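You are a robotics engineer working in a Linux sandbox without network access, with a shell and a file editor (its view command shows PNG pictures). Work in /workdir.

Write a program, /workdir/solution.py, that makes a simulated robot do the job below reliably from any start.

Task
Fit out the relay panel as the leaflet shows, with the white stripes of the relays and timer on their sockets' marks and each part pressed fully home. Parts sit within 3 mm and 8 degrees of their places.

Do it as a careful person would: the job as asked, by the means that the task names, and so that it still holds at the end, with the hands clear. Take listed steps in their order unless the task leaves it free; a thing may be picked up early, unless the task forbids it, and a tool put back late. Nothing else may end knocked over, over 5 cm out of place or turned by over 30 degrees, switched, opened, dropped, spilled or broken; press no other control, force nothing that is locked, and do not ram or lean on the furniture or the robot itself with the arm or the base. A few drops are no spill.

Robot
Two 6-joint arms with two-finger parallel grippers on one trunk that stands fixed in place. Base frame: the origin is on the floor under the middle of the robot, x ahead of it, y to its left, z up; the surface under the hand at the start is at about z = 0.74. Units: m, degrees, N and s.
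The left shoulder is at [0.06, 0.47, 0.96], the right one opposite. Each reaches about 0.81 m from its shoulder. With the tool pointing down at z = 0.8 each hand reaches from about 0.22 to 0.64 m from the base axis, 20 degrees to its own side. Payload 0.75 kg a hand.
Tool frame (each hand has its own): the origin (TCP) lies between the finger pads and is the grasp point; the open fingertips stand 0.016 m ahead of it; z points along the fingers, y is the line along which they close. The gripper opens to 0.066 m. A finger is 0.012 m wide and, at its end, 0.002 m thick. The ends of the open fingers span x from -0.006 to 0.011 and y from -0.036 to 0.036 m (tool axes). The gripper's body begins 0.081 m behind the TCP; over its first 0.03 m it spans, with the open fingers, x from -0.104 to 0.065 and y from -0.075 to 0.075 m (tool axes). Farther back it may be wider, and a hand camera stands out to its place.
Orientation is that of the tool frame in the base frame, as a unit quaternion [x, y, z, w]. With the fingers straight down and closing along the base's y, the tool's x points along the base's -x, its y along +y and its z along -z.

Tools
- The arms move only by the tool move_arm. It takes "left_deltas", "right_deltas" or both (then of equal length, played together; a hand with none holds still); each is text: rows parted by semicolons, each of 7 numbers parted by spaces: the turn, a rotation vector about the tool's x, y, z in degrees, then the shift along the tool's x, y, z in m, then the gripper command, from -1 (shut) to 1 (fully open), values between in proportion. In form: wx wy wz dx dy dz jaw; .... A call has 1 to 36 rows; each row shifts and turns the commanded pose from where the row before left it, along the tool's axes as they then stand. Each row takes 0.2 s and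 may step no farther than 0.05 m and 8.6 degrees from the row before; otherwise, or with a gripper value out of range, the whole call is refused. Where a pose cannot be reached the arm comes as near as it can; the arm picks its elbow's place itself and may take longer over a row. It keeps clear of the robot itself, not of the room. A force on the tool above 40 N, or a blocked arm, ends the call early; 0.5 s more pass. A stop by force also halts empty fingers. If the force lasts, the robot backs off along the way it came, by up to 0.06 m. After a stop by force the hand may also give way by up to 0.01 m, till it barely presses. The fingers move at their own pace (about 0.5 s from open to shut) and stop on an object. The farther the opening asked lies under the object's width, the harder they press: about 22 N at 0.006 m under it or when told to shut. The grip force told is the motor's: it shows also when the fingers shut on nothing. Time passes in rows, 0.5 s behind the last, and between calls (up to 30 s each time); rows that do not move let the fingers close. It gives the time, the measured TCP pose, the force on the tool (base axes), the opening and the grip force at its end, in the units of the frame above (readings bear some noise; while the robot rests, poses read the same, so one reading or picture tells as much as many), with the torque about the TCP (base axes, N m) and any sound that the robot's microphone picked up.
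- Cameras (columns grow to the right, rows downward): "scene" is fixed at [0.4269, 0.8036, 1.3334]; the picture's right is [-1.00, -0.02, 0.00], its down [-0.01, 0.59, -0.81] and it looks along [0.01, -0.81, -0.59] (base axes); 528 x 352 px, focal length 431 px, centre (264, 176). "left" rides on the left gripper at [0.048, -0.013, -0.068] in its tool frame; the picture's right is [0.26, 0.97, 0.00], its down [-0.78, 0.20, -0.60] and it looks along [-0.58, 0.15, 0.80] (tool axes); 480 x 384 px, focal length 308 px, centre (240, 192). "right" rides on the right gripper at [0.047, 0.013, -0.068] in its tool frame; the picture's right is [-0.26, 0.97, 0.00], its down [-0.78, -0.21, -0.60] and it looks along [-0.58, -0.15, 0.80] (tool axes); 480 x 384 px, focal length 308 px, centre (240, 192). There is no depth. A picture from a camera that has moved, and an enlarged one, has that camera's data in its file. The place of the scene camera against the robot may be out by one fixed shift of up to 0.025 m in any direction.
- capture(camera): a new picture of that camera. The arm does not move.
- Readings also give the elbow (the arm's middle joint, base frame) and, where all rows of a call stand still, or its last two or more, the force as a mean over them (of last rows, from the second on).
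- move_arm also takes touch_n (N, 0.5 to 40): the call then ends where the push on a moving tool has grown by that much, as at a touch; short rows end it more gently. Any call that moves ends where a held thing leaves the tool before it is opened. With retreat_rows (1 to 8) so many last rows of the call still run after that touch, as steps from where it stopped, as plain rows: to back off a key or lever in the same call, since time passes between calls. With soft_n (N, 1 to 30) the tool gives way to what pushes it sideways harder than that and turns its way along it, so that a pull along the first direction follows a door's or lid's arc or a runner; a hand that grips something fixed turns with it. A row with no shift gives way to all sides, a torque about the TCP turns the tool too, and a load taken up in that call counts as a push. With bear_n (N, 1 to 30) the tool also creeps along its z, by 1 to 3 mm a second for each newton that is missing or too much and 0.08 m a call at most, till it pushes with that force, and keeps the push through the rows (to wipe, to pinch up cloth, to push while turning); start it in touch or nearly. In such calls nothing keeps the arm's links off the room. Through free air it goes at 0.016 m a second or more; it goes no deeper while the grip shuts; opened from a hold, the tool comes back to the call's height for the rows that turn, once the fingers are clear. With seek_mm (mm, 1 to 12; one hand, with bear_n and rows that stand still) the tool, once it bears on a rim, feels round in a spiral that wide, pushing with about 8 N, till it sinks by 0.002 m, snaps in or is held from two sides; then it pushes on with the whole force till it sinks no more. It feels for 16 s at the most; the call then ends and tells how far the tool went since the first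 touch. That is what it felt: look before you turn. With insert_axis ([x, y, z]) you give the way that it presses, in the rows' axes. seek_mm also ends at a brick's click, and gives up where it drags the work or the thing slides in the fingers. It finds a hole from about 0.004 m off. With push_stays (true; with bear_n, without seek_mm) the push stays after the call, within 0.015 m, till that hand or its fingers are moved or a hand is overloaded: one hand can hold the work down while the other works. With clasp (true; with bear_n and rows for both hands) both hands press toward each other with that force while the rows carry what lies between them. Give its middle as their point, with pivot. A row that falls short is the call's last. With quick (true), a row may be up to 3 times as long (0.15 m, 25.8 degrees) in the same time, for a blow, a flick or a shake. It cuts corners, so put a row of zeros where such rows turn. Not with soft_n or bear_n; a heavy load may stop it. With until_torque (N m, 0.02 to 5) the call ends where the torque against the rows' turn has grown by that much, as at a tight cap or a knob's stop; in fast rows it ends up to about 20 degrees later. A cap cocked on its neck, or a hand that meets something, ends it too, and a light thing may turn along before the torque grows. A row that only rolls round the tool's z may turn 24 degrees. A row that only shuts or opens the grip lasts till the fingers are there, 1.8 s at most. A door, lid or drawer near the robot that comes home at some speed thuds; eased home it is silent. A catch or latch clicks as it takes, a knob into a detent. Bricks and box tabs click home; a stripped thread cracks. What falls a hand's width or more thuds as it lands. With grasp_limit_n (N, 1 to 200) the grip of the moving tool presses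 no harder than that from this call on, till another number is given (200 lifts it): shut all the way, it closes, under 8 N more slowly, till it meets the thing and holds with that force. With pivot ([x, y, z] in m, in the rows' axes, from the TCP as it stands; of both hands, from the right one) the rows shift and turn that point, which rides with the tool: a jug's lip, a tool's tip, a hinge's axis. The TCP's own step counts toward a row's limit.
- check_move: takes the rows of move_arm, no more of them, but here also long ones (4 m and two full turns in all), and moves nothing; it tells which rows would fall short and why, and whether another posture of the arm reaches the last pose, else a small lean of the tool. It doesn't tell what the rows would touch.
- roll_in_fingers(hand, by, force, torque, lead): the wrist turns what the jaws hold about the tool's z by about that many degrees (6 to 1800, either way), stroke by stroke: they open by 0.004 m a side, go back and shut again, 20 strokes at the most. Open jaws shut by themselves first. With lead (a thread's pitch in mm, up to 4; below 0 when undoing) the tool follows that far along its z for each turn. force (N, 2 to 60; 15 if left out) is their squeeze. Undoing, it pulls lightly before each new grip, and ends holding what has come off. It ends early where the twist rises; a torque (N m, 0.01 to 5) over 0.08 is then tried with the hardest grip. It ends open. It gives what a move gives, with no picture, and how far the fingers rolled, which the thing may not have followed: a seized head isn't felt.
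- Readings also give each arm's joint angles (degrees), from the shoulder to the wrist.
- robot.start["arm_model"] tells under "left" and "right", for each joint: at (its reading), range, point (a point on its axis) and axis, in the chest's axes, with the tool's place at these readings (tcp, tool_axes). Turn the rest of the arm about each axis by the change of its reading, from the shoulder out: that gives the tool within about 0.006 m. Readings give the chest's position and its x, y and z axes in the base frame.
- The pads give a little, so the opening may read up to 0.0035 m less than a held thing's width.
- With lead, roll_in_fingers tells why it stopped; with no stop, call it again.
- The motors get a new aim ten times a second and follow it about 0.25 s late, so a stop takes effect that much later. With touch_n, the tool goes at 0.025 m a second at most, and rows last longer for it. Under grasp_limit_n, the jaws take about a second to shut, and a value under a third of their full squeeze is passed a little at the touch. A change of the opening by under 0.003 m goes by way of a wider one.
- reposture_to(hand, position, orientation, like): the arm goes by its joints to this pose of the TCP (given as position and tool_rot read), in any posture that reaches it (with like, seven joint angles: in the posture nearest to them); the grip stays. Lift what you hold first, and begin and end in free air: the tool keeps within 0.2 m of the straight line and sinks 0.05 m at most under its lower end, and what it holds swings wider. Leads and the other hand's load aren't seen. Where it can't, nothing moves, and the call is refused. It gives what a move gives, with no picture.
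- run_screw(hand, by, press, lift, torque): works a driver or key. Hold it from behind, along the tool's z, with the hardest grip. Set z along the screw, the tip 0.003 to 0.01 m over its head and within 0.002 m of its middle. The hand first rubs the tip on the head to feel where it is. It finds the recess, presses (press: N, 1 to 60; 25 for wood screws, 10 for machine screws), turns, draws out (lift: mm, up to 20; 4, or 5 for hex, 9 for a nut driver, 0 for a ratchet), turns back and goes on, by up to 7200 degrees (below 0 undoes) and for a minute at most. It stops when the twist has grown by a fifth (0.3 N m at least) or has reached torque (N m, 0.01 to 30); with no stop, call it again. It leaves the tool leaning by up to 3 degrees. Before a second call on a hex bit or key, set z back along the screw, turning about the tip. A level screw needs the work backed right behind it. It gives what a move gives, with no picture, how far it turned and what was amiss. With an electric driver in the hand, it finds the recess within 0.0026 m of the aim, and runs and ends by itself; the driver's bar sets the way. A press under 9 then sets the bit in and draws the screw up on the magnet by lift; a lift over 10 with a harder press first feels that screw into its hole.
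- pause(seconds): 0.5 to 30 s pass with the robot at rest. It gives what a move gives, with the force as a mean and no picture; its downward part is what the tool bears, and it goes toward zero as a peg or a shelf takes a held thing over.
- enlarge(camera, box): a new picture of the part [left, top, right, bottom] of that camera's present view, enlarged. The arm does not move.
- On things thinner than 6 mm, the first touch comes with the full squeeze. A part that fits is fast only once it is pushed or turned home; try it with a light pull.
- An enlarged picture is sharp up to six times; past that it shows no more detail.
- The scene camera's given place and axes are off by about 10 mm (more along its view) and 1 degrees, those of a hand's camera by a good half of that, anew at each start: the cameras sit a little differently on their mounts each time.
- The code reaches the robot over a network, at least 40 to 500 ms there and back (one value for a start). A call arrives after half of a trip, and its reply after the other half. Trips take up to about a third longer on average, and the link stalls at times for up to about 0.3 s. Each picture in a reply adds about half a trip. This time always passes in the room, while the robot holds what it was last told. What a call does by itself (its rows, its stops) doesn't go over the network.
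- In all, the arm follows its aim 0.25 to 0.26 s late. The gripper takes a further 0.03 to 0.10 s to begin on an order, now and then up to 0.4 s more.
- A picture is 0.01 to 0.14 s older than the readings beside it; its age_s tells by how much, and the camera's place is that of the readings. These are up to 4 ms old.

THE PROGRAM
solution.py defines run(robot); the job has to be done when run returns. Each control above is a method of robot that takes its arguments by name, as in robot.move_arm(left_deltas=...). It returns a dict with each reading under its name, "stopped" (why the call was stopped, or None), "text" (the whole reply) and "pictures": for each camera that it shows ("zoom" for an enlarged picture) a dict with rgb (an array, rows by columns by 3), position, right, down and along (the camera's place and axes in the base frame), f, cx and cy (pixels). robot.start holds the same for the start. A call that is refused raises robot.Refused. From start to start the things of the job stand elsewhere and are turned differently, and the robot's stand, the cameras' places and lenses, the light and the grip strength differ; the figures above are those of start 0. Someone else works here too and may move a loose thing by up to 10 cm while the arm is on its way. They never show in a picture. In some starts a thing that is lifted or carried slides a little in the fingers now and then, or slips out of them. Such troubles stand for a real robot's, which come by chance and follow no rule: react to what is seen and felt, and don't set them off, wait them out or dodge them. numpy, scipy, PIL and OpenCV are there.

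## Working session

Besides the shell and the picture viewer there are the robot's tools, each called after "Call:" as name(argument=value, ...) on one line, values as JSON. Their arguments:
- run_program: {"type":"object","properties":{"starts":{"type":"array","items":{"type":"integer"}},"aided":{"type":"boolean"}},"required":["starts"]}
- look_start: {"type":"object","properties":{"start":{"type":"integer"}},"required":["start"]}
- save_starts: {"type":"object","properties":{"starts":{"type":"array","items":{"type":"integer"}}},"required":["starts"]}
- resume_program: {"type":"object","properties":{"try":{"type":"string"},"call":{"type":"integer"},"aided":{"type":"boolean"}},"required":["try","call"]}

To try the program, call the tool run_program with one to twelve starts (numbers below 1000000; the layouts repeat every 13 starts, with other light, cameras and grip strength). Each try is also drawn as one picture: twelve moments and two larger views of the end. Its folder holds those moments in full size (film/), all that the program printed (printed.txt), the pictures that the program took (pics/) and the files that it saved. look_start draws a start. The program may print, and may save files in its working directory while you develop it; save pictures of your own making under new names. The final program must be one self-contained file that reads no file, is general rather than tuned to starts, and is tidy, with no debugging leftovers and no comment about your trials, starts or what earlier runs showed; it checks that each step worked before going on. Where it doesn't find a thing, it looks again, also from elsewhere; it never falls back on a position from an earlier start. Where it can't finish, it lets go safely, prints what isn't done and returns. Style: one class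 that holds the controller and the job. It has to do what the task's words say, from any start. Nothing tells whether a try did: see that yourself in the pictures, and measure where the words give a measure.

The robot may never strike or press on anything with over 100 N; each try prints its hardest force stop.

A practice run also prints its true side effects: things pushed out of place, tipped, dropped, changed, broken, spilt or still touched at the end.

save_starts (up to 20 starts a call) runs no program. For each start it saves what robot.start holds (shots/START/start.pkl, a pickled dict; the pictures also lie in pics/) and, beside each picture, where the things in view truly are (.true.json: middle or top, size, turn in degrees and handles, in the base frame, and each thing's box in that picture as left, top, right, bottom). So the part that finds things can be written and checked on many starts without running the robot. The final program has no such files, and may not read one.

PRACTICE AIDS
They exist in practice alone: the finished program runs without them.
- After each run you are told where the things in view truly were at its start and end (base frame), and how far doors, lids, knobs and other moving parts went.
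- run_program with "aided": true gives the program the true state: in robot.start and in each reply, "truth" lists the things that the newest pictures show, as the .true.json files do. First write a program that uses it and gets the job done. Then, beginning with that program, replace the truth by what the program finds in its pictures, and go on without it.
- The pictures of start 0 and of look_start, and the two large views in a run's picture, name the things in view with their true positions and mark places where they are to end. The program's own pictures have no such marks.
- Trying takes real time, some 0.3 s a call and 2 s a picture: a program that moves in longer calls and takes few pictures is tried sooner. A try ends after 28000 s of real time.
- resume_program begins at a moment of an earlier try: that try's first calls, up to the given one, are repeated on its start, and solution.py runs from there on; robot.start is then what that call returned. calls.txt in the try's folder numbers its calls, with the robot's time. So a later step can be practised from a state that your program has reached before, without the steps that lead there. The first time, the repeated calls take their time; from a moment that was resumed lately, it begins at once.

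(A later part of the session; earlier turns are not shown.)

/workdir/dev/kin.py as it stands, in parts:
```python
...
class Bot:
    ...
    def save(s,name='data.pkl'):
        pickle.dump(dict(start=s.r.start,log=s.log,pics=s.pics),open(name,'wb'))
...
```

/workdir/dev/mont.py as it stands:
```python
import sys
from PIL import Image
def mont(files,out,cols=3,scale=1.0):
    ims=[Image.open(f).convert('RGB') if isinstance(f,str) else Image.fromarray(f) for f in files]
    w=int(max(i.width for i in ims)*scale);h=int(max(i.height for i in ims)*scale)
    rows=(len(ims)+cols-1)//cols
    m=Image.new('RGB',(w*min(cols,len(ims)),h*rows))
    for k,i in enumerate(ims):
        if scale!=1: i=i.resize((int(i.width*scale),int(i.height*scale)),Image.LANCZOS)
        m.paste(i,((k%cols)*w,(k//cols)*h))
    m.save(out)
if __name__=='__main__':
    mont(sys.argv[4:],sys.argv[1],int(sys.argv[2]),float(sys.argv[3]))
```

View /workdir/runs/010_start8/film.png

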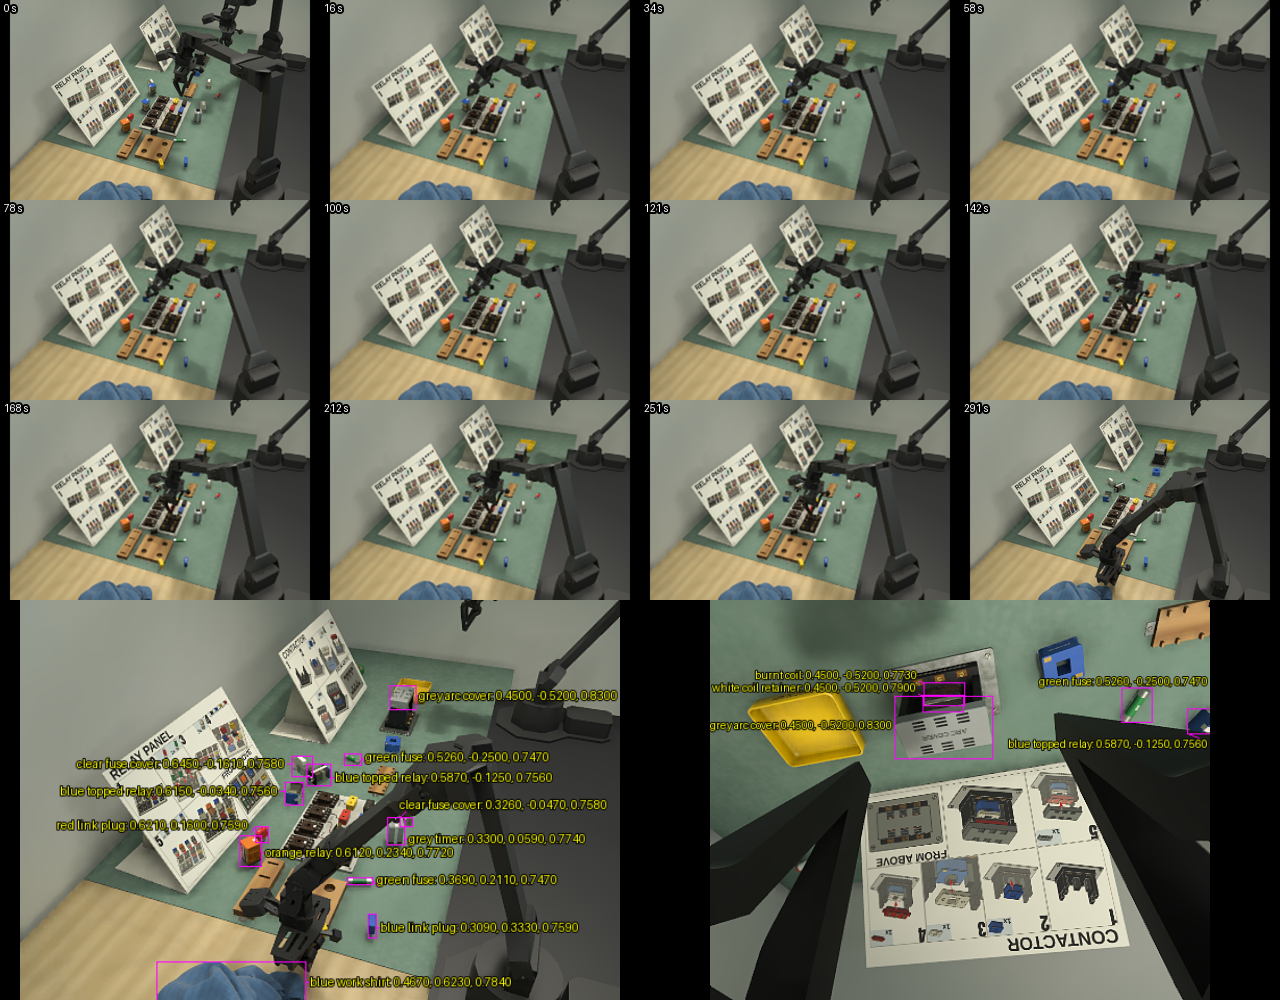

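```bash
cd /workdir; cat solution.py; cat dev/fitpanel.py; cat dev/fitfinger2.py; cat dev/surv.py; ls runs/010_start8 runs/007_start17
```

```text
import sys; sys.path.insert(0,'/workdir/dev')
from kin import *
np.set_printoptions(precision=2,suppress=True,linewidth=170)
def run(robot):
    b=Bot(robot);log=open('log.txt','w')
    def P(*a): print(*a,file=log,flush=True)
    def rep(h,q):
        T=b.arm[h].fk(q)
        b.last=robot.reposture_to(hand=h,position=T[:3,3].tolist(),orientation=Rot.from_matrix(T[:3,:3]).as_quat().tolist(),like=np.insert(np.degrees(q),2,0).tolist())
        b.cmd[h]=T
    rep('right',np.radians([0,-30,110,0,90,0]))
    h='left';rng=np.random.default_rng(0);a=b.arm[h]
    def at(R,p): return pose(R,p)
    for R,c in((Ry(-35)@DOWN,[.55,.08,.87]),(DOWN,[.42,.15,.87])):
        rep(h,reach(b,h,pose(R,c))[0]);cp=np.array(c)
        for mode in('int','app','dither'):
            P(mode)
            for k in range(3):
                W=c+rng.uniform(-.004,.004,3);out=[]
                for it in range(6):
                    e=W-b.tcp(h)[:3,3];cp=cp+e*(1 if it<3 or mode=='int' else .7)
                    if mode=='int': path=[cp]*2
                    elif mode=='app': path=[cp+[-.008,-.002,.022]]*2+[cp+[0,0,.018],cp+[0,0,.010],cp+[0,0,.003],cp,cp,cp]
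                    if mode=='dither':
                        q=a.ik(pose(R,cp),b.q(h))[0];band=np.radians([.2,.7,.45,.2,.3,.3])*[1,-1,1,1,1,1]
                        b.send(h,[a.fk(q+band*s) for s in(2.4,2.4,-2,-2,1.6,1.6,-1.3,-1.3,1,1,-.8,-.8,0,0)])
                    else: b.send(h,[pose(R,p) for p in path])
                    out.append(np.linalg.norm((b.tcp(h)[:3,3]-W)[:2])*1e3)
                p0=b.tcp(h)[:3,3];b.send(h,[pose(R,cp-[0,0,z]) for z in(.002,.004,.006,.006)]);cp=cp-[0,0,.006]
                P(np.array(out),(p0-W)*1e3,'then down',(b.tcp(h)[:3,3]-p0)*1e3)
                if mode!='int': cp=cp+[0,0,.006]
    R=DOWN;c=np.array([.40,.47,.78]);rep(h,reach(b,h,pose(R,c+[0,0,.1]))[0]);b.line(h,pose(R,c),jaw=-1,still=4)
    for i in range(16):
        c=c-[0,0,.004];r=b.send(h,[pose(R,c)]*4);qm=a.ik(b.tcp(h),b.q(h))[0];qc=a.ik(b.cmd[h],qm)[0];J=a.fk(qm,True)[1]
        P((b.tcp(h)[:3,3]-c)*1e3,r['left_position'][2],r.get('left_mean force'),np.degrees(qm-qc),J.T@np.r_[r['left_wrist_force'],r['left_ft_torque']],r['stopped'])
        if r['stopped'] or abs(r['left_wrist_force'][2])>24:break
    b.line(h,pose(R,[.4,.47,.79]))
    r=b.line(h,pose(R,[.4,.47,.72]),step=.004,touch_n=10);P(r['text'])
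    for i in range(2):
        r=robot.move_arm(left_deltas='0 0 0 0 0 %f -1; 0 0 0 0 0 0 -1'%(-.02*i));P(r['left_position'],r['left_tool_rot'],r['left_wrist_force'])
    r=robot.move_arm(left_deltas='; '.join(['0 0 0 0 0 0 -1']*25),bear_n=15);P(r['text'])
    for i in range(2):
        r=robot.move_arm(left_deltas='0 0 0 0 0 %f -1; 0 0 0 0 0 0 -1'%(-.03*i));P(r['left_position'],r['left_tool_rot'],r['left_wrist_force'])
exec(open('/workdir/dev/edge0.py').read())
def panel(p):
    globals().update(p)
    S=[block(0,0,pl,pw,p0,pz,'white',3)]
    for sx in(-1,1):
        for sy in(-1,1): S.append(rod(sx*cx,sy*cy,cr,pz,pz+ch,'steel'))
    for k in range(4):
        y=rp*(1.5-k)
        S+=[block(rx,y,rbl,rbw,pz,rbz,'brown'),block(rx,y,rtl,rtw,rbz,rtz,'brown',1.5),block(rx-mx,y,ml,mw,rtz,rtz+.2,'white'),rod(rx,y,rh,rtz,rtz+.1,'black')]
        for s in(-1,1):
            S+=[block(rx+s*tx,y+t*ty,tl,1.6,rbz,tz,'brown') for t in(-1,1)]
            for j in range(4): S.append(rod(rx+s*sx_,y+sp*(j-1.5),sr,sz,sz+.1,'steel'))
    for k in range(3):
        y=fy-fp*k
        S.append(block(fx,y,fl,fw,pz,fz,'black'))
        for s in(-1,1):
            S.append(block(fx+s*kx,y,kl,kw,fz,kz,'brass'))
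            S.append(block(fx+s*ex,y,el,ew,fz,ez,'black'))
            for t in(-1,1): S.append(block(fx+s*kx,y+t*jy,kl,jw,fz,jz,'brass'))
    for x in(x1,x2):
        for y in(y1,y2):
            S.append(block(x,y,ll,lw,pz,lz,'red',2))
            for s in(-1,1): S+=[rod(x,y+s*lp,lr,lz2,lz2+.1,'brass'),rod(x,y+s*lp,lh,lz2,lz2+.1,'black')]
    return S
if __name__=='__main__':
    par=dict(p0=0,pl=176,pw=262,pz=6,cx=81,cy=124,cr=3.3,ch=.8,rp=62,rx=50,rbl=57,rbw=46,rbz=14,rtl=34.8,rtw=34,rtz=23,mx=14.6,ml=6,mw=7.6,rh=4.2,tx=23,tl=11,ty=22.4,tz=17.5,sx_=22.9,sp=11.1,sr=2.9,sz=15.6,fy=102,fp=40,fx=-42,fl=72,fw=36,fz=16,kx=21,kl=9,kw=14,kz=20.4,ex=27.8,el=2.5,ew=12,ez=33,jy=9.3,jw=2.9,jz=33,x1=-18,x2=-62,y1=-36,y2=-96,ll=20,lw=40,lz=23,lz2=23.8,lp=9.5,lr=3.3,lh=2)
    D=pickle.load(open('/workdir/runs/006_start4/data.pkl','rb'));pics=[p for p in D['pics'] if p['tag']=='v']
    C,X=pickle.load(open('/workdir/dev/sfm2.pkl','rb'))
    masks={h:cv2.erode((np.percentile([p['rgb'].max(2) for p in pics if p['cam']==h],80,axis=0)>85).astype(np.uint8),np.ones((9,9))) for h in('left','right')}
    T=shift(.532,.058,.737)
    groups=[[T,[mkview(p,c,masks[p['cam']])],None] for p,c in zip(pics,C)]
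    for it in range(2):
        st,d=fit_params(panel,par,groups,2.5,(3,1.5,.8) if it<1 else (.7,),fixed=('rp','pz','lr','p0'),lam=10);print(st.mean(0),st[:,0].min(),d)
    E=pickle.load(open('/workdir/runs/007_start17/data.pkl','rb'))
    p=par
    rings=lambda x,y:[(p[x],p[y]+s*p['lp'],p['lz2']) for s in(-1,1)]
    hole=lambda k:[(p['rx'],62*(1.5-k),p['rtz'])]
    for pic,X,U in((E['pics'][0],rings('x1','y2')+rings('x1','y1')+hole(2)+hole(1)+[(p['fx']-p['kx'],p['fy']-80,p['kz'])],[(227,90),(377,147),(679,265),(810,315),(679,661),(1008,765),(1272,130)]),
          (E['pics'][1],rings('x2','y2')+rings('x2','y1')+rings('x1','y2')+rings('x1','y1')+hole(2),[(516,43),(623,101),(862,232),(978,296),(554,286),(642,336),(837,452),(931,505),(871,696)])):
        K=np.array([[1234,0,960],[0,1234,768],[0,0,1.]]);_,r,t=cv2.solvePnP(np.array(X)*MM,np.array(U,float),K,None,flags=cv2.SOLVEPNP_SQPNP)
        m=cv2.resize(cv2.erode(masks['left'],np.ones((25,25))),None,fx=4,fy=4);m[760:]=0
        for k in(1,2,3): m[384*k-4:384*k+4]=0;m[:,480*k-4:480*k+4]=0
        groups+=[[pose(spin(r[:,0]),t[:,0]),[mkview(pic,np.eye(4),m)]*3,None]]
    for it in range(8):
        st,d=fit_params(panel,par,groups,2,(1.,) if it<1 else (0.5,),fixed=('rp','pz','lr','p0'),lam=10);print(st.mean(0),st[:,0].min(),d)
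    print(par)
    pickle.dump((par,[inverse(g[1][0]['cam'])@g[0] for g in groups]),open('/workdir/dev/panel.pkl','wb'))
    m=make_model(panel(par),1.5)
    Image.fromarray(np.hstack([draw(groups[i][1][0],[(m,groups[i][0])],3,(100,0,400,330)) for i in(3,19)])).save('/workdir/view/b.png')
    m=make_model(panel(par),0.7);Image.fromarray(np.vstack([draw(groups[i][1][0],[(m,groups[i][0])],1,(400,0,1920,768)) for i in(48,49)])).save('/workdir/view/a.png')
s=open('/workdir/dev/fitfinger.py').read();exec(s[:s.index('m=make_model(fingers(par,66),1)')])
par.update(y0=-1,t=1.5,xa=-1)
def fm(p,op):
    m=make_model(fingers(p,op),0.7);k=m['points'][:,2]>-.022
    for n in('points','tangents','crease','index','share'):m[n]=m[n][k]
    m['crease'][:]=False;m['normals']=[n[k] for n in m['normals']];return m
GS=[]
for run,h in(('008_start6','left'),('008_start6','right'),('009_start4','left')):
    D=pickle.load(open(f'runs/{run}/data.pkl','rb'));c=inverse(kin.Arm(D['start'],h).T0)@C(D['start']['pictures'][h])
    vs=[(p['read'][h+'_opening']*1e3,mkview(p,c)) for p in D['pics'] if p['tag'] in('fing','fingz') and p['cam']==h][:-2]
    GS.append([coarse(fm(par,66),vs[0][1]),vs])
for G in groups: GS.append([coarse(fm(par,66),G[1][0]),[(66.,G[1][0])]])
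keys=[k for k in par if k not in('zt','xb')];pr=stiffness(6,.5)
for it in range(45):
    sig=max(0.8,6*0.9**it);A=np.eye(len(keys))*1;b=np.zeros(len(keys));M={};back=[];st=[]
    for G in GS:
        rs=[]
        for op,v in G[1]:
            if op not in M:
                m=fm(par,op)
                def pts(p):
                    E=np.concatenate([edges_of(r) for r,_ in fingers(p,op)])[m['index']];return E[:,1]+(E[:,0]-E[:,1])*m['share'][:,None]
                M[op]=m,np.stack([(pts({**par,k:par[k]+0.01})-m['points'])/0.01 for k in keys],-1)
            m,dP=M[op];z=v['f']/308.5;e=find_edges(m,G[0],v,2.5*sig*z)
            if not e: continue
            P=m['points'][e['idx']];r,w,g=resid(P,inverse(v['cam'])@G[0],v,e,sig*z);rs.append((r,w/z**2*.3,np.c_[g,np.cross(P,g)],np.einsum('ni,nik->nk',g,dP[e['idx']])))
        r,w,J,K=[np.concatenate(x) for x in zip(*rs)];Hi=np.linalg.inv(J.T*w@J+pr);B=K.T*w@J;gj=J.T@(w*r)-pr@offset(np.eye(4),G[0])
        A+=K.T*w@K-B@Hi@B.T;b+=K.T@(w*r)-B@Hi@gj;back.append((Hi,B,gj));st.append(np.sqrt((w*r*r).sum()/w.sum()))
    d=np.linalg.solve(A,b)
    for k,x in zip(keys,d):par[k]=round(float(par[k]+x),3)
    for G,(Hi,B,gj) in zip(GS,back):G[0]=G[0]@nudge(Hi@(gj-B.T@d))
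print(par,np.array(st))
O=np.array([offset(np.eye(4),G[0])*([1e3]*3+[57.3]*3) for G in GS]);print(O[[0,15,1,16,2,11]],O[3:].mean(0),O[3:].std(0))
Image.fromarray(np.hstack([draw(v,[(fm(par,op),GS[2][0])],1.2) for op,v in [GS[2][1][i] for i in(0,5,9)]])).save('view/a.png')
import json,pickle,sys
import numpy as np
from PIL import Image
for s in range(13):
    seen={}
    for c in ['scene','left','right']:
        for t in json.load(open(f'shots/{s}/pics/000_{c}.true.json'))['things']:
            seen[(t['name'],tuple(t.get('centre',t.get('top',[]))))]=t
    d=pickle.load(open(f'shots/{s}/start.pkl','rb'))
    print('== start',s,d['pictures']['scene']['position'],d['pictures']['scene']['f'],d['pictures']['left']['f'],d['left_position'],d['right_position'])
    for k,t in sorted(seen.items()):
        print('  ',t['name'],t.get('centre'),t.get('size') if 'relay' not in t['name'] and 'fuse' not in t['name'] and 'plug' not in t['name'] else '', t.get('yaw'),t.get('tilt'),t.get('foot_top_z'))
runs/007_start17:
blackplug1.png
bluelying0.png
bluelying1.png
bluelying2.png
bluelying3.png
calls.txt
cover1.png
cover2.png
cover3.png
data.pkl
film
film.png
obl1.png
obl2.png
orange0.png
orange1.png
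orange2.png
orange3.png
pics
printed.txt
redplug0.png
redplug1.png
redplug2.png
redplug3.png
solution.py
timer0.png
timer1.png
timer2.png
timer3.png

runs/010_start8:
calls.txt
film
film.png
log.txt
pics
printed.txt
solution.py
```

```bash
cd /workdir; ls runs/010_start8/film; head -8 runs/010_start8/calls.txt | cut -c1-300; python3 -c "
from PIL import Image
import glob
fs=sorted(glob.glob('runs/010_start8/film/*'))
print(Image.open(fs[0]).size)
W=Image.new('RGB',(1500,900))
for i,k in enumerate([0,1,2,3,4,7]):
    im=Image.open(fs[k]);w,h=im.size
    W.paste(im.crop((int(w*.28),int(h*.15),int(w*.72),int(h*.65))).resize((500,450),Image.LANCZOS),(i%3*500,i//3*450))
W.save('view/a.png')"
```

```text
00_0s.png
01_16s.png
02_34s.png
03_58s.png
04_78s.png
05_100s.png
06_121s.png
07_142s.png
08_168s.png
09_212s.png
10_251s.png
11_291s.png
1 1.9 s reposture_to
2 3.4 s reposture_to
3 4.3 s move_arm
4 5.3 s move_arm
5 6.3 s move_arm
6 7.2 s move_arm
7 8.2 s move_arm
8 9.1 s move_arm
(640, 400)
```

View /workdir/view/a.png

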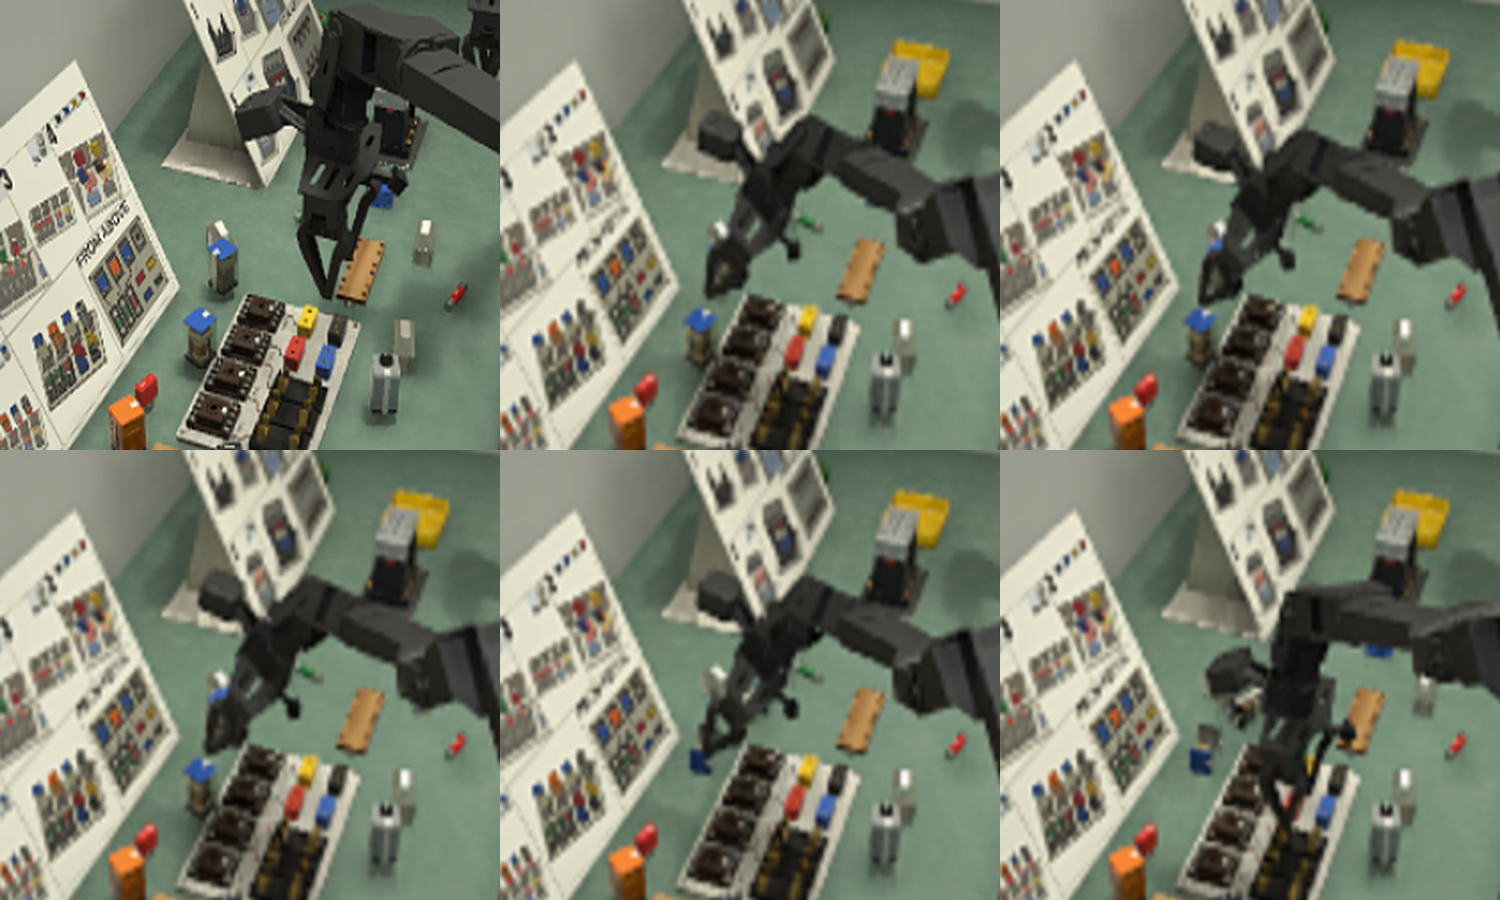

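```bash
cd /workdir; head -13 runs/010_start8/log.txt; cd runs/007_start17; python3 ../../dev/mont.py /workdir/view/a.png 5 0.7 orange0.png orange1.png orange2.png orange3.png timer0.png timer1.png timer2.png timer3.png bluelying0.png bluelying1.png bluelying2.png bluelying3.png cover1.png cover2.png cover3.png redplug0.png redplug1.png redplug2.png redplug3.png blackplug1.png; cd /workdir; python3 dev/surv.py | grep -v -E "leaflet|shirt|coil|tray|arc cover|contact" | cut -c1-110
```

```text
int
[1.82 1.88 0.2  0.74 2.43 0.61] [ 0.4  -0.46  3.57] then down [ 0.9 -1.1  0.6]
[1.93 1.39 0.92 0.52 1.24 2.34] [ 0.77 -2.21  2.8 ] then down [-0.2  0.1 -1.9]
[1.07 0.56 2.18 0.44 1.75 0.88] [-0.15  0.86 -0.25] then down [ 0.8 -0.9  0.2]
app
[2.56 1.2  1.05 0.74 0.55 1.03] [ 0.12 -1.03  0.28] then down [-0.4  0.9 -5.5]
[0.41 0.64 0.72 0.71 0.57 0.83] [ 0.04  0.83 -0.74] then down [ 0.2  0.  -6.5]
[0.22 1.42 1.52 0.53 0.28 0.58] [-0.51  0.29 -1.33] then down [ 0.  -0.1 -5.2]
dither
[3.29 2.23 1.8  1.65 0.21 0.88] [-0.4  -0.78  0.67] then down [ 0.9 -0.5  0.4]
[0.66 0.84 0.94 1.61 0.29 0.95] [-0.39 -0.86  1.92] then down [ 0.6 -1.1  0.1]
[2.95 2.29 1.76 0.73 0.51 1.44] [-1.32 -0.57 -1.38] then down [ 0.5 -1.1  0.3]
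int
== start 0 [0.4269 0.8036 1.3334] 430.9 308.5 [0.4394, 0.2988, 0.9951] [0.3482, -0.0541, 0.9997]
   black link plug [0.674, 0.131, 0.759]  -94.0 0 [0.74, 0.779]
   blue link plug [0.614, 0.399, 0.759]  -160.0 0 [0.74, 0.779]
   blue topped relay [0.312, 0.234, 0.772]  125.0 0 [0.74, 0.805]
   blue topped relay [0.428, 0.023, 0.772]  10.0 0 [0.74, 0.805]
   clear fuse cover [0.278, -0.045, 0.758]  -16.0 0 [0.74, 0.775]
   clear fuse cover [0.542, -0.196, 0.758]  25.0 0 [0.74, 0.775]
   clear fuse cover [0.573, -0.296, 0.758]  -160.0 0 [0.74, 0.775]
   green fuse [0.485, -0.093, 0.747]  -71.0 169 [0.739, 0.755]
   green fuse [0.72, -0.181, 0.747]  -171.0 0 [0.74, 0.754]
   grey timer [0.49, 0.203, 0.766] [0.033, 0.033, 0.069] 158.0 59 [0.733, 0.798]
   orange relay [0.369, 0.105, 0.772]  87.0 0 [0.74, 0.805]
   red fuse [0.615, -0.135, 0.747]  81.0 0 [0.74, 0.754]
   red link plug [0.292, 0.152, 0.759]  100.0 0 [0.74, 0.779]
   yellow link plug [0.412, -0.033, 0.759]  93.0 0 [0.74, 0.779]
== start 1 [0.2581 0.5692 1.4787] 366.0 308.5 [0.3353, 0.109, 0.9952] [0.3728, -0.187, 1.0025]
   black link plug [0.429, 0.046, 0.751]  179.0 90 [0.74, 0.762]
   blue link plug [0.682, 0.188, 0.759]  68.0 0 [0.74, 0.779]
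   blue topped relay [0.389, -0.057, 0.756]  -107.0 90 [0.74, 0.773]
   blue topped relay [0.421, -0.001, 0.772]  -119.0 0 [0.74, 0.805]
   clear fuse cover [0.315, -0.221, 0.758]  65.0 0 [0.74, 0.775]
   clear fuse cover [0.555, -0.215, 0.758]  99.0 0 [0.74, 0.775]
   clear fuse cover [0.616, -0.342, 0.758]  -151.0 0 [0.74, 0.775]
   green fuse [0.375, -0.405, 0.747]  -42.0 0 [0.74, 0.754]
   green fuse [0.448, -0.204, 0.747]  103.0 101 [0.739, 0.755]
   grey timer [0.529, 0.112, 0.774] [0.033, 0.033, 0.069] 81.0 0 [0.74, 0.809]
   orange relay [0.371, 0.242, 0.756]  68.0 90 [0.74, 0.773]
   red fuse [0.568, -0.445, 0.747]  127.0 0 [0.74, 0.754]
   red link plug [0.666, -0.129, 0.759]  76.0 0 [0.74, 0.779]
   yellow link plug [0.636, 0.098, 0.746]  119.0 90 [0.74, 0.753]
== start 2 [-0.0367 -0.4983  1.8855] 483.6 308.5 [0.3601, 0.3048, 1.0601] [0.3515, -0.0204, 0.9597]
   black link plug [0.609, 0.295, 0.759]  -1.0 0 [0.74, 0.779]
   blue link plug [0.478, 0.316, 0.759]  -114.0 0 [0.74, 0.779]
   blue topped relay [0.698, 0.194, 0.772]  -180.0 0 [0.74, 0.805]
   blue topped relay [0.717, 0.364, 0.772]  73.0 0 [0.74, 0.805]
   clear fuse cover [0.328, 0.094, 0.758]  93.0 0 [0.74, 0.775]
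   clear fuse cover [0.377, -0.15, 0.758]  111.0 0 [0.74, 0.775]
   clear fuse cover [0.658, 0.066, 0.758]  -11.0 0 [0.74, 0.775]
   green fuse [0.491, -0.079, 0.755]  92.0 11 [0.747, 0.763]
   green fuse [0.658, -0.086, 0.747]  166.0 0 [0.74, 0.754]
   grey timer [0.351, 0.212, 0.774] [0.033, 0.033, 0.069] 149.0 0 [0.74, 0.809]
   orange relay [0.637, 0.227, 0.772]  25.0 0 [0.74, 0.805]
   red fuse [0.604, -0.207, 0.747]  167.0 0 [0.74, 0.754]
   red link plug [0.359, 0.354, 0.759]  137.0 0 [0.74, 0.779]
   yellow link plug [0.412, 0.28, 0.759]  -50.0 0 [0.74, 0.779]
== start 3 [-0.1035  0.5967  1.9138] 483.6 308.5 [0.3497, 0.2282, 1.0216] [0.342, -0.0867, 1.0338]
   black link plug [0.3, 0.162, 0.759]  163.0 0 [0.74, 0.779]
   blue link plug [0.692, 0.398, 0.759]  175.0 0 [0.74, 0.779]
   blue topped relay [0.296, 0.331, 0.756]  136.0 90 [0.74, 0.773]
   blue topped relay [0.397, 0.281, 0.756]  57.0 90 [0.74, 0.773]
   clear fuse cover [0.296, -0.13, 0.758]  164.0 0 [0.74, 0.775]
   clear fuse cover [0.407, -0.3, 0.758]  10.0 0 [0.74, 0.775]
   clear fuse cover [0.543, -0.098, 0.758]  -87.0 0 [0.74, 0.775]
   green fuse [0.354, 0.038, 0.747]  82.0 0 [0.74, 0.754]
   green fuse [0.387, 0.117, 0.747]  51.0 0 [0.74, 0.754]
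   grey timer [0.475, 0.213, 0.768] [0.033, 0.033, 0.069] 90.0 69 [0.74, 0.796]
   orange relay [0.679, 0.34, 0.772]  41.0 0 [0.74, 0.805]
   red fuse [0.377, -0.042, 0.747]  172.0 0 [0.74, 0.754]
   red link plug [0.541, 0.206, 0.759]  118.0 0 [0.74, 0.779]
   yellow link plug [0.66, 0.125, 0.759]  -67.0 0 [0.74, 0.779]
== start 4 [ 0.1435 -0.9216  1.675 ] 483.6 308.5 [0.3978, 0.2122, 1.0177] [0.2811, -0.0655, 1.0815]
   black link plug [0.66, 0.308, 0.746]  -35.0 90 [0.74, 0.753]
   blue link plug [0.659, 0.174, 0.759]  -141.0 0 [0.74, 0.779]
   blue topped relay [0.387, 0.117, 0.756]  -85.0 90 [0.74, 0.773]
   blue topped relay [0.633, -0.003, 0.772]  -141.0 0 [0.74, 0.805]
   clear fuse cover [0.307, -0.199, 0.758]  -36.0 0 [0.74, 0.775]
   clear fuse cover [0.338, 0.004, 0.758]  -18.0 0 [0.74, 0.775]
   clear fuse cover [0.412, -0.296, 0.758]  -145.0 0 [0.74, 0.775]
   green fuse [0.556, -0.106, 0.747]  62.0 151 [0.737, 0.757]
   green fuse [0.569, -0.213, 0.747]  149.0 0 [0.74, 0.754]
   grey timer [0.348, 0.241, 0.774] [0.033, 0.033, 0.069] -122.0 0 [0.74, 0.809]
   orange relay [0.32, 0.307, 0.772]  23.0 0 [0.74, 0.805]
   red fuse [0.309, -0.12, 0.747]  -169.0 0 [0.74, 0.754]
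   red link plug [0.417, 0.376, 0.759]  128.0 0 [0.74, 0.779]
   yellow link plug [0.714, 0.347, 0.759]  -159.0 0 [0.74, 0.779]
== start 5 [ 0.1088 -0.7414  1.6418] 336.6 308.5 [0.3701, 0.1922, 0.9862] [0.345, -0.695, 1.055]
   black link plug [0.353, 0.222, 0.759]  50.0 0 [0.74, 0.779]
   blue link plug [0.446, 0.204, 0.759]  46.0 0 [0.74, 0.779]
   blue topped relay [0.322, 0.125, 0.772]  57.0 0 [0.74, 0.805]
   blue topped relay [0.397, 0.39, 0.772]  51.0 0 [0.74, 0.805]
   clear fuse cover [0.544, -0.256, 0.758]  167.0 0 [0.74, 0.775]
   clear fuse cover [0.562, -0.179, 0.758]  102.0 0 [0.74, 0.775]
   clear fuse cover [0.641, -0.079, 0.758]  178.0 0 [0.74, 0.775]
   green fuse [0.564, -0.107, 0.747]  65.0 0 [0.74, 0.754]
   green fuse [0.648, -0.148, 0.747]  -70.0 0 [0.74, 0.754]
   grey timer [0.688, 0.125, 0.756] [0.033, 0.033, 0.069] 177.0 90 [0.74, 0.773]
   orange relay [0.354, 0.022, 0.772]  92.0 0 [0.74, 0.805]
   red fuse [0.428, -0.045, 0.752]  104.0 19 [0.738, 0.766]
   red link plug [0.618, 0.214, 0.762]  0.0 6 [0.742, 0.782]
   yellow link plug [0.383, 0.144, 0.759]  27.0 0 [0.74, 0.779]
== start 6 [0.1807 1.0968 1.5205] 483.6 308.5 [0.3699, 0.2636, 0.9933] [0.2796, -0.0698, 1.0462]
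   black link plug [0.386, 0.246, 0.759]  60.0 0 [0.74, 0.779]
   blue link plug [0.336, 0.241, 0.759]  -22.0 0 [0.74, 0.779]
   blue topped relay [0.321, 0.126, 0.772]  102.0 0 [0.74, 0.805]
   blue topped relay [0.588, 0.105, 0.772]  58.0 0 [0.74, 0.805]
   clear fuse cover [0.288, -0.037, 0.758]  79.0 0 [0.74, 0.775]
   clear fuse cover [0.526, -0.168, 0.758]  23.0 0 [0.74, 0.775]
   clear fuse cover [0.61, -0.056, 0.758]  -160.0 0 [0.74, 0.775]
   green fuse [0.328, 0.019, 0.747]  2.0 118 [0.738, 0.757]
   green fuse [0.346, -0.219, 0.747]  62.0 0 [0.74, 0.754]
   grey timer [0.628, 0.178, 0.756] [0.033, 0.033, 0.069] 75.0 90 [0.74, 0.773]
   orange relay [0.661, 0.422, 0.772]  -33.0 0 [0.74, 0.805]
   red fuse [0.451, 0.102, 0.755]  87.0 25 [0.746, 0.765]
   red link plug [0.757, 0.284, 0.759]  -22.0 0 [0.74, 0.779]
   yellow link plug [0.38, 0.146, 0.759]  158.0 0 [0.74, 0.779]
== start 7 [ 0.1586 -0.7863  1.3993] 423.7 308.5 [0.2771, 0.0811, 1.0619] [0.4223, -0.3069, 1.061]
   black link plug [0.492, 0.127, 0.759]  67.0 0 [0.74, 0.779]
   blue link plug [0.309, 0.071, 0.759]  -177.0 0 [0.74, 0.779]
   blue topped relay [0.63, 0.146, 0.772]  98.0 0 [0.74, 0.805]
   blue topped relay [0.632, 0.073, 0.772]  16.0 0 [0.74, 0.805]
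   clear fuse cover [0.302, -0.468, 0.758]  80.0 0 [0.74, 0.775]
   clear fuse cover [0.53, -0.51, 0.758]  143.0 0 [0.74, 0.775]
   clear fuse cover [0.615, -0.354, 0.758]  -166.0 0 [0.74, 0.775]
   green fuse [0.353, -0.236, 0.747]  -3.0 0 [0.74, 0.754]
   green fuse [0.459, -0.538, 0.747]  13.0 0 [0.74, 0.754]
   grey timer [0.547, -0.06, 0.77] [0.033, 0.033, 0.069] -160.0 55 [0.733, 0.807]
   orange relay [0.619, -0.057, 0.772]  84.0 0 [0.74, 0.805]
   red fuse [0.624, -0.114, 0.747]  53.0 0 [0.74, 0.754]
   red link plug [0.347, -0.069, 0.759]  -86.0 0 [0.74, 0.779]
   yellow link plug [0.539, -0.372, 0.759]  -26.0 0 [0.74, 0.779]
== start 8 [0.1646 1.037  1.5868] 483.6 308.5 [0.3658, 0.201, 1.0108] [0.269, -0.1045, 1.0603]
   black link plug [0.485, 0.215, 0.759]  33.0 0 [0.74, 0.779]
   blue link plug [0.309, 0.333, 0.759]  -75.0 0 [0.74, 0.779]
   blue topped relay [0.582, 0.069, 0.772]  -20.0 0 [0.74, 0.805]
   blue topped relay [0.602, -0.068, 0.772]  153.0 0 [0.74, 0.805]
   clear fuse cover [0.326, -0.047, 0.758]  14.0 0 [0.74, 0.775]
   clear fuse cover [0.341, -0.259, 0.758]  6.0 0 [0.74, 0.775]
   clear fuse cover [0.637, -0.15, 0.758]  42.0 0 [0.74, 0.775]
   green fuse [0.369, 0.211, 0.747]  108.0 162 [0.738, 0.756]
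   green fuse [0.526, -0.25, 0.747]  65.0 0 [0.74, 0.754]
   grey timer [0.33, 0.059, 0.774] [0.033, 0.033, 0.069] -161.0 0 [0.74, 0.809]
   orange relay [0.612, 0.234, 0.772]  -34.0 0 [0.74, 0.805]
   red fuse [0.275, -0.17, 0.747]  -17.0 0 [0.74, 0.754]
   red link plug [0.621, 0.16, 0.759]  -109.0 0 [0.74, 0.779]
   yellow link plug [0.396, 0.374, 0.759]  127.0 0 [0.74, 0.779]
== start 9 [0.2184 0.6184 1.3494] 444.2 308.5 [0.3458, 0.0669, 0.9606] [0.352, -0.2735, 0.9885]
   black link plug [0.665, -0.154, 0.759]  -8.0 0 [0.74, 0.779]
   blue link plug [0.514, 0.012, 0.749]  -22.0 74 [0.736, 0.762]
   blue topped relay [0.397, -0.061, 0.772]  -126.0 0 [0.74, 0.805]
   blue topped relay [0.517, 0.228, 0.756]  22.0 90 [0.74, 0.773]
   clear fuse cover [0.391, -0.279, 0.758]  -45.0 0 [0.74, 0.775]
   clear fuse cover [0.546, -0.463, 0.758]  102.0 0 [0.74, 0.775]
   clear fuse cover [0.611, -0.329, 0.758]  -117.0 0 [0.74, 0.775]
   green fuse [0.386, -0.424, 0.747]  -137.0 0 [0.74, 0.754]
   green fuse [0.427, -0.147, 0.752]  125.0 12 [0.739, 0.764]
   grey timer [0.574, 0.023, 0.768] [0.033, 0.033, 0.069] 0.0 77 [0.737, 0.798]
   orange relay [0.346, 0.077, 0.772]  -147.0 0 [0.74, 0.805]
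   red fuse [0.291, -0.246, 0.747]  97.0 0 [0.74, 0.754]
   red link plug [0.309, -0.133, 0.759]  -26.0 0 [0.74, 0.779]
   yellow link plug [0.349, -0.082, 0.759]  -101.0 0 [0.74, 0.779]
== start 10 [0.0602 0.7896 1.6745] 483.6 308.5 [0.2789, 0.0755, 1.0665] [0.3563, -0.2167, 1.0385]
   black link plug [0.634, -0.039, 0.759]  -71.0 0 [0.74, 0.779]
   blue link plug [0.3, 0.169, 0.759]  -135.0 0 [0.74, 0.779]
   blue topped relay [0.411, 0.063, 0.772]  -178.0 0 [0.74, 0.805]
   blue topped relay [0.705, 0.198, 0.772]  76.0 0 [0.74, 0.805]
   clear fuse cover [0.357, -0.078, 0.758]  89.0 0 [0.74, 0.775]
   clear fuse cover [0.506, -0.325, 0.758]  -152.0 0 [0.74, 0.775]
   clear fuse cover [0.631, -0.271, 0.758]  173.0 0 [0.74, 0.775]
   green fuse [0.311, -0.441, 0.747]  139.0 0 [0.74, 0.754]
   green fuse [0.609, -0.378, 0.747]  -120.0 0 [0.74, 0.754]
   grey timer [0.316, 0.065, 0.774] [0.033, 0.033, 0.069] 133.0 0 [0.74, 0.809]
   orange relay [0.637, 0.074, 0.772]  -100.0 0 [0.74, 0.805]
   red fuse [0.359, -0.325, 0.747]  -9.0 0 [0.74, 0.754]
   red link plug [0.617, 0.135, 0.759]  -179.0 0 [0.74, 0.779]
   yellow link plug [0.587, -0.122, 0.759]  149.0 0 [0.74, 0.779]
== start 11 [0.2839 0.5236 1.6202] 361.0 308.5 [0.3098, 0.1698, 1.0653] [0.3298, -0.1248, 1.0271]
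   black link plug [0.481, -0.007, 0.759]  -111.0 0 [0.74, 0.779]
   blue link plug [0.722, 0.298, 0.759]  -64.0 0 [0.74, 0.779]
   blue topped relay [0.35, 0.154, 0.772]  -117.0 0 [0.74, 0.805]
   blue topped relay [0.476, 0.066, 0.772]  147.0 0 [0.74, 0.805]
   clear fuse cover [0.446, -0.26, 0.758]  11.0 0 [0.74, 0.775]
   clear fuse cover [0.454, -0.384, 0.758]  -91.0 0 [0.74, 0.775]
   clear fuse cover [0.637, -0.188, 0.758]  -86.0 0 [0.74, 0.775]
   green fuse [0.407, -0.166, 0.747]  35.0 0 [0.74, 0.754]
   green fuse [0.539, -0.129, 0.747]  88.0 79 [0.739, 0.755]
   grey timer [0.652, 0.376, 0.756] [0.033, 0.033, 0.069] -16.0 90 [0.74, 0.773]
   orange relay [0.544, 0.375, 0.756]  64.0 90 [0.74, 0.773]
   red fuse [0.587, -0.295, 0.747]  16.0 0 [0.74, 0.754]
   red link plug [0.436, 0.3, 0.759]  126.0 0 [0.74, 0.779]
   yellow link plug [0.654, -0.14, 0.759]  74.0 0 [0.74, 0.779]
== start 12 [ 0.2103 -0.7048  1.4381] 432.4 308.5 [0.3627, 0.2062, 1.004] [0.2738, -0.091, 1.0818]
   black link plug [0.312, 0.066, 0.759]  125.0 0 [0.74, 0.779]
   blue link plug [0.465, 0.15, 0.759]  -25.0 0 [0.74, 0.779]
   blue topped relay [0.363, 0.265, 0.772]  -129.0 0 [0.74, 0.805]
   blue topped relay [0.469, 0.212, 0.777]  -90.0 0 [0.744, 0.809]
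   clear fuse cover [0.331, -0.315, 0.758]  -88.0 0 [0.74, 0.775]
   clear fuse cover [0.407, 0.015, 0.758]  -134.0 0 [0.74, 0.775]
   clear fuse cover [0.645, -0.261, 0.758]  4.0 0 [0.74, 0.775]
   green fuse [0.583, -0.335, 0.747]  -177.0 0 [0.74, 0.754]
   green fuse [0.604, -0.155, 0.747]  -13.0 0 [0.74, 0.754]
   grey timer [0.631, 0.119, 0.774] [0.033, 0.033, 0.069] -74.0 0 [0.74, 0.809]
   orange relay [0.545, 0.375, 0.756]  -116.0 90 [0.74, 0.773]
   red fuse [0.397, -0.136, 0.747]  -13.0 0 [0.74, 0.754]
   red link plug [0.67, 0.293, 0.759]  -103.0 0 [0.74, 0.779]
   yellow link plug [0.652, -0.127, 0.759]  77.0 0 [0.74, 0.779]
```

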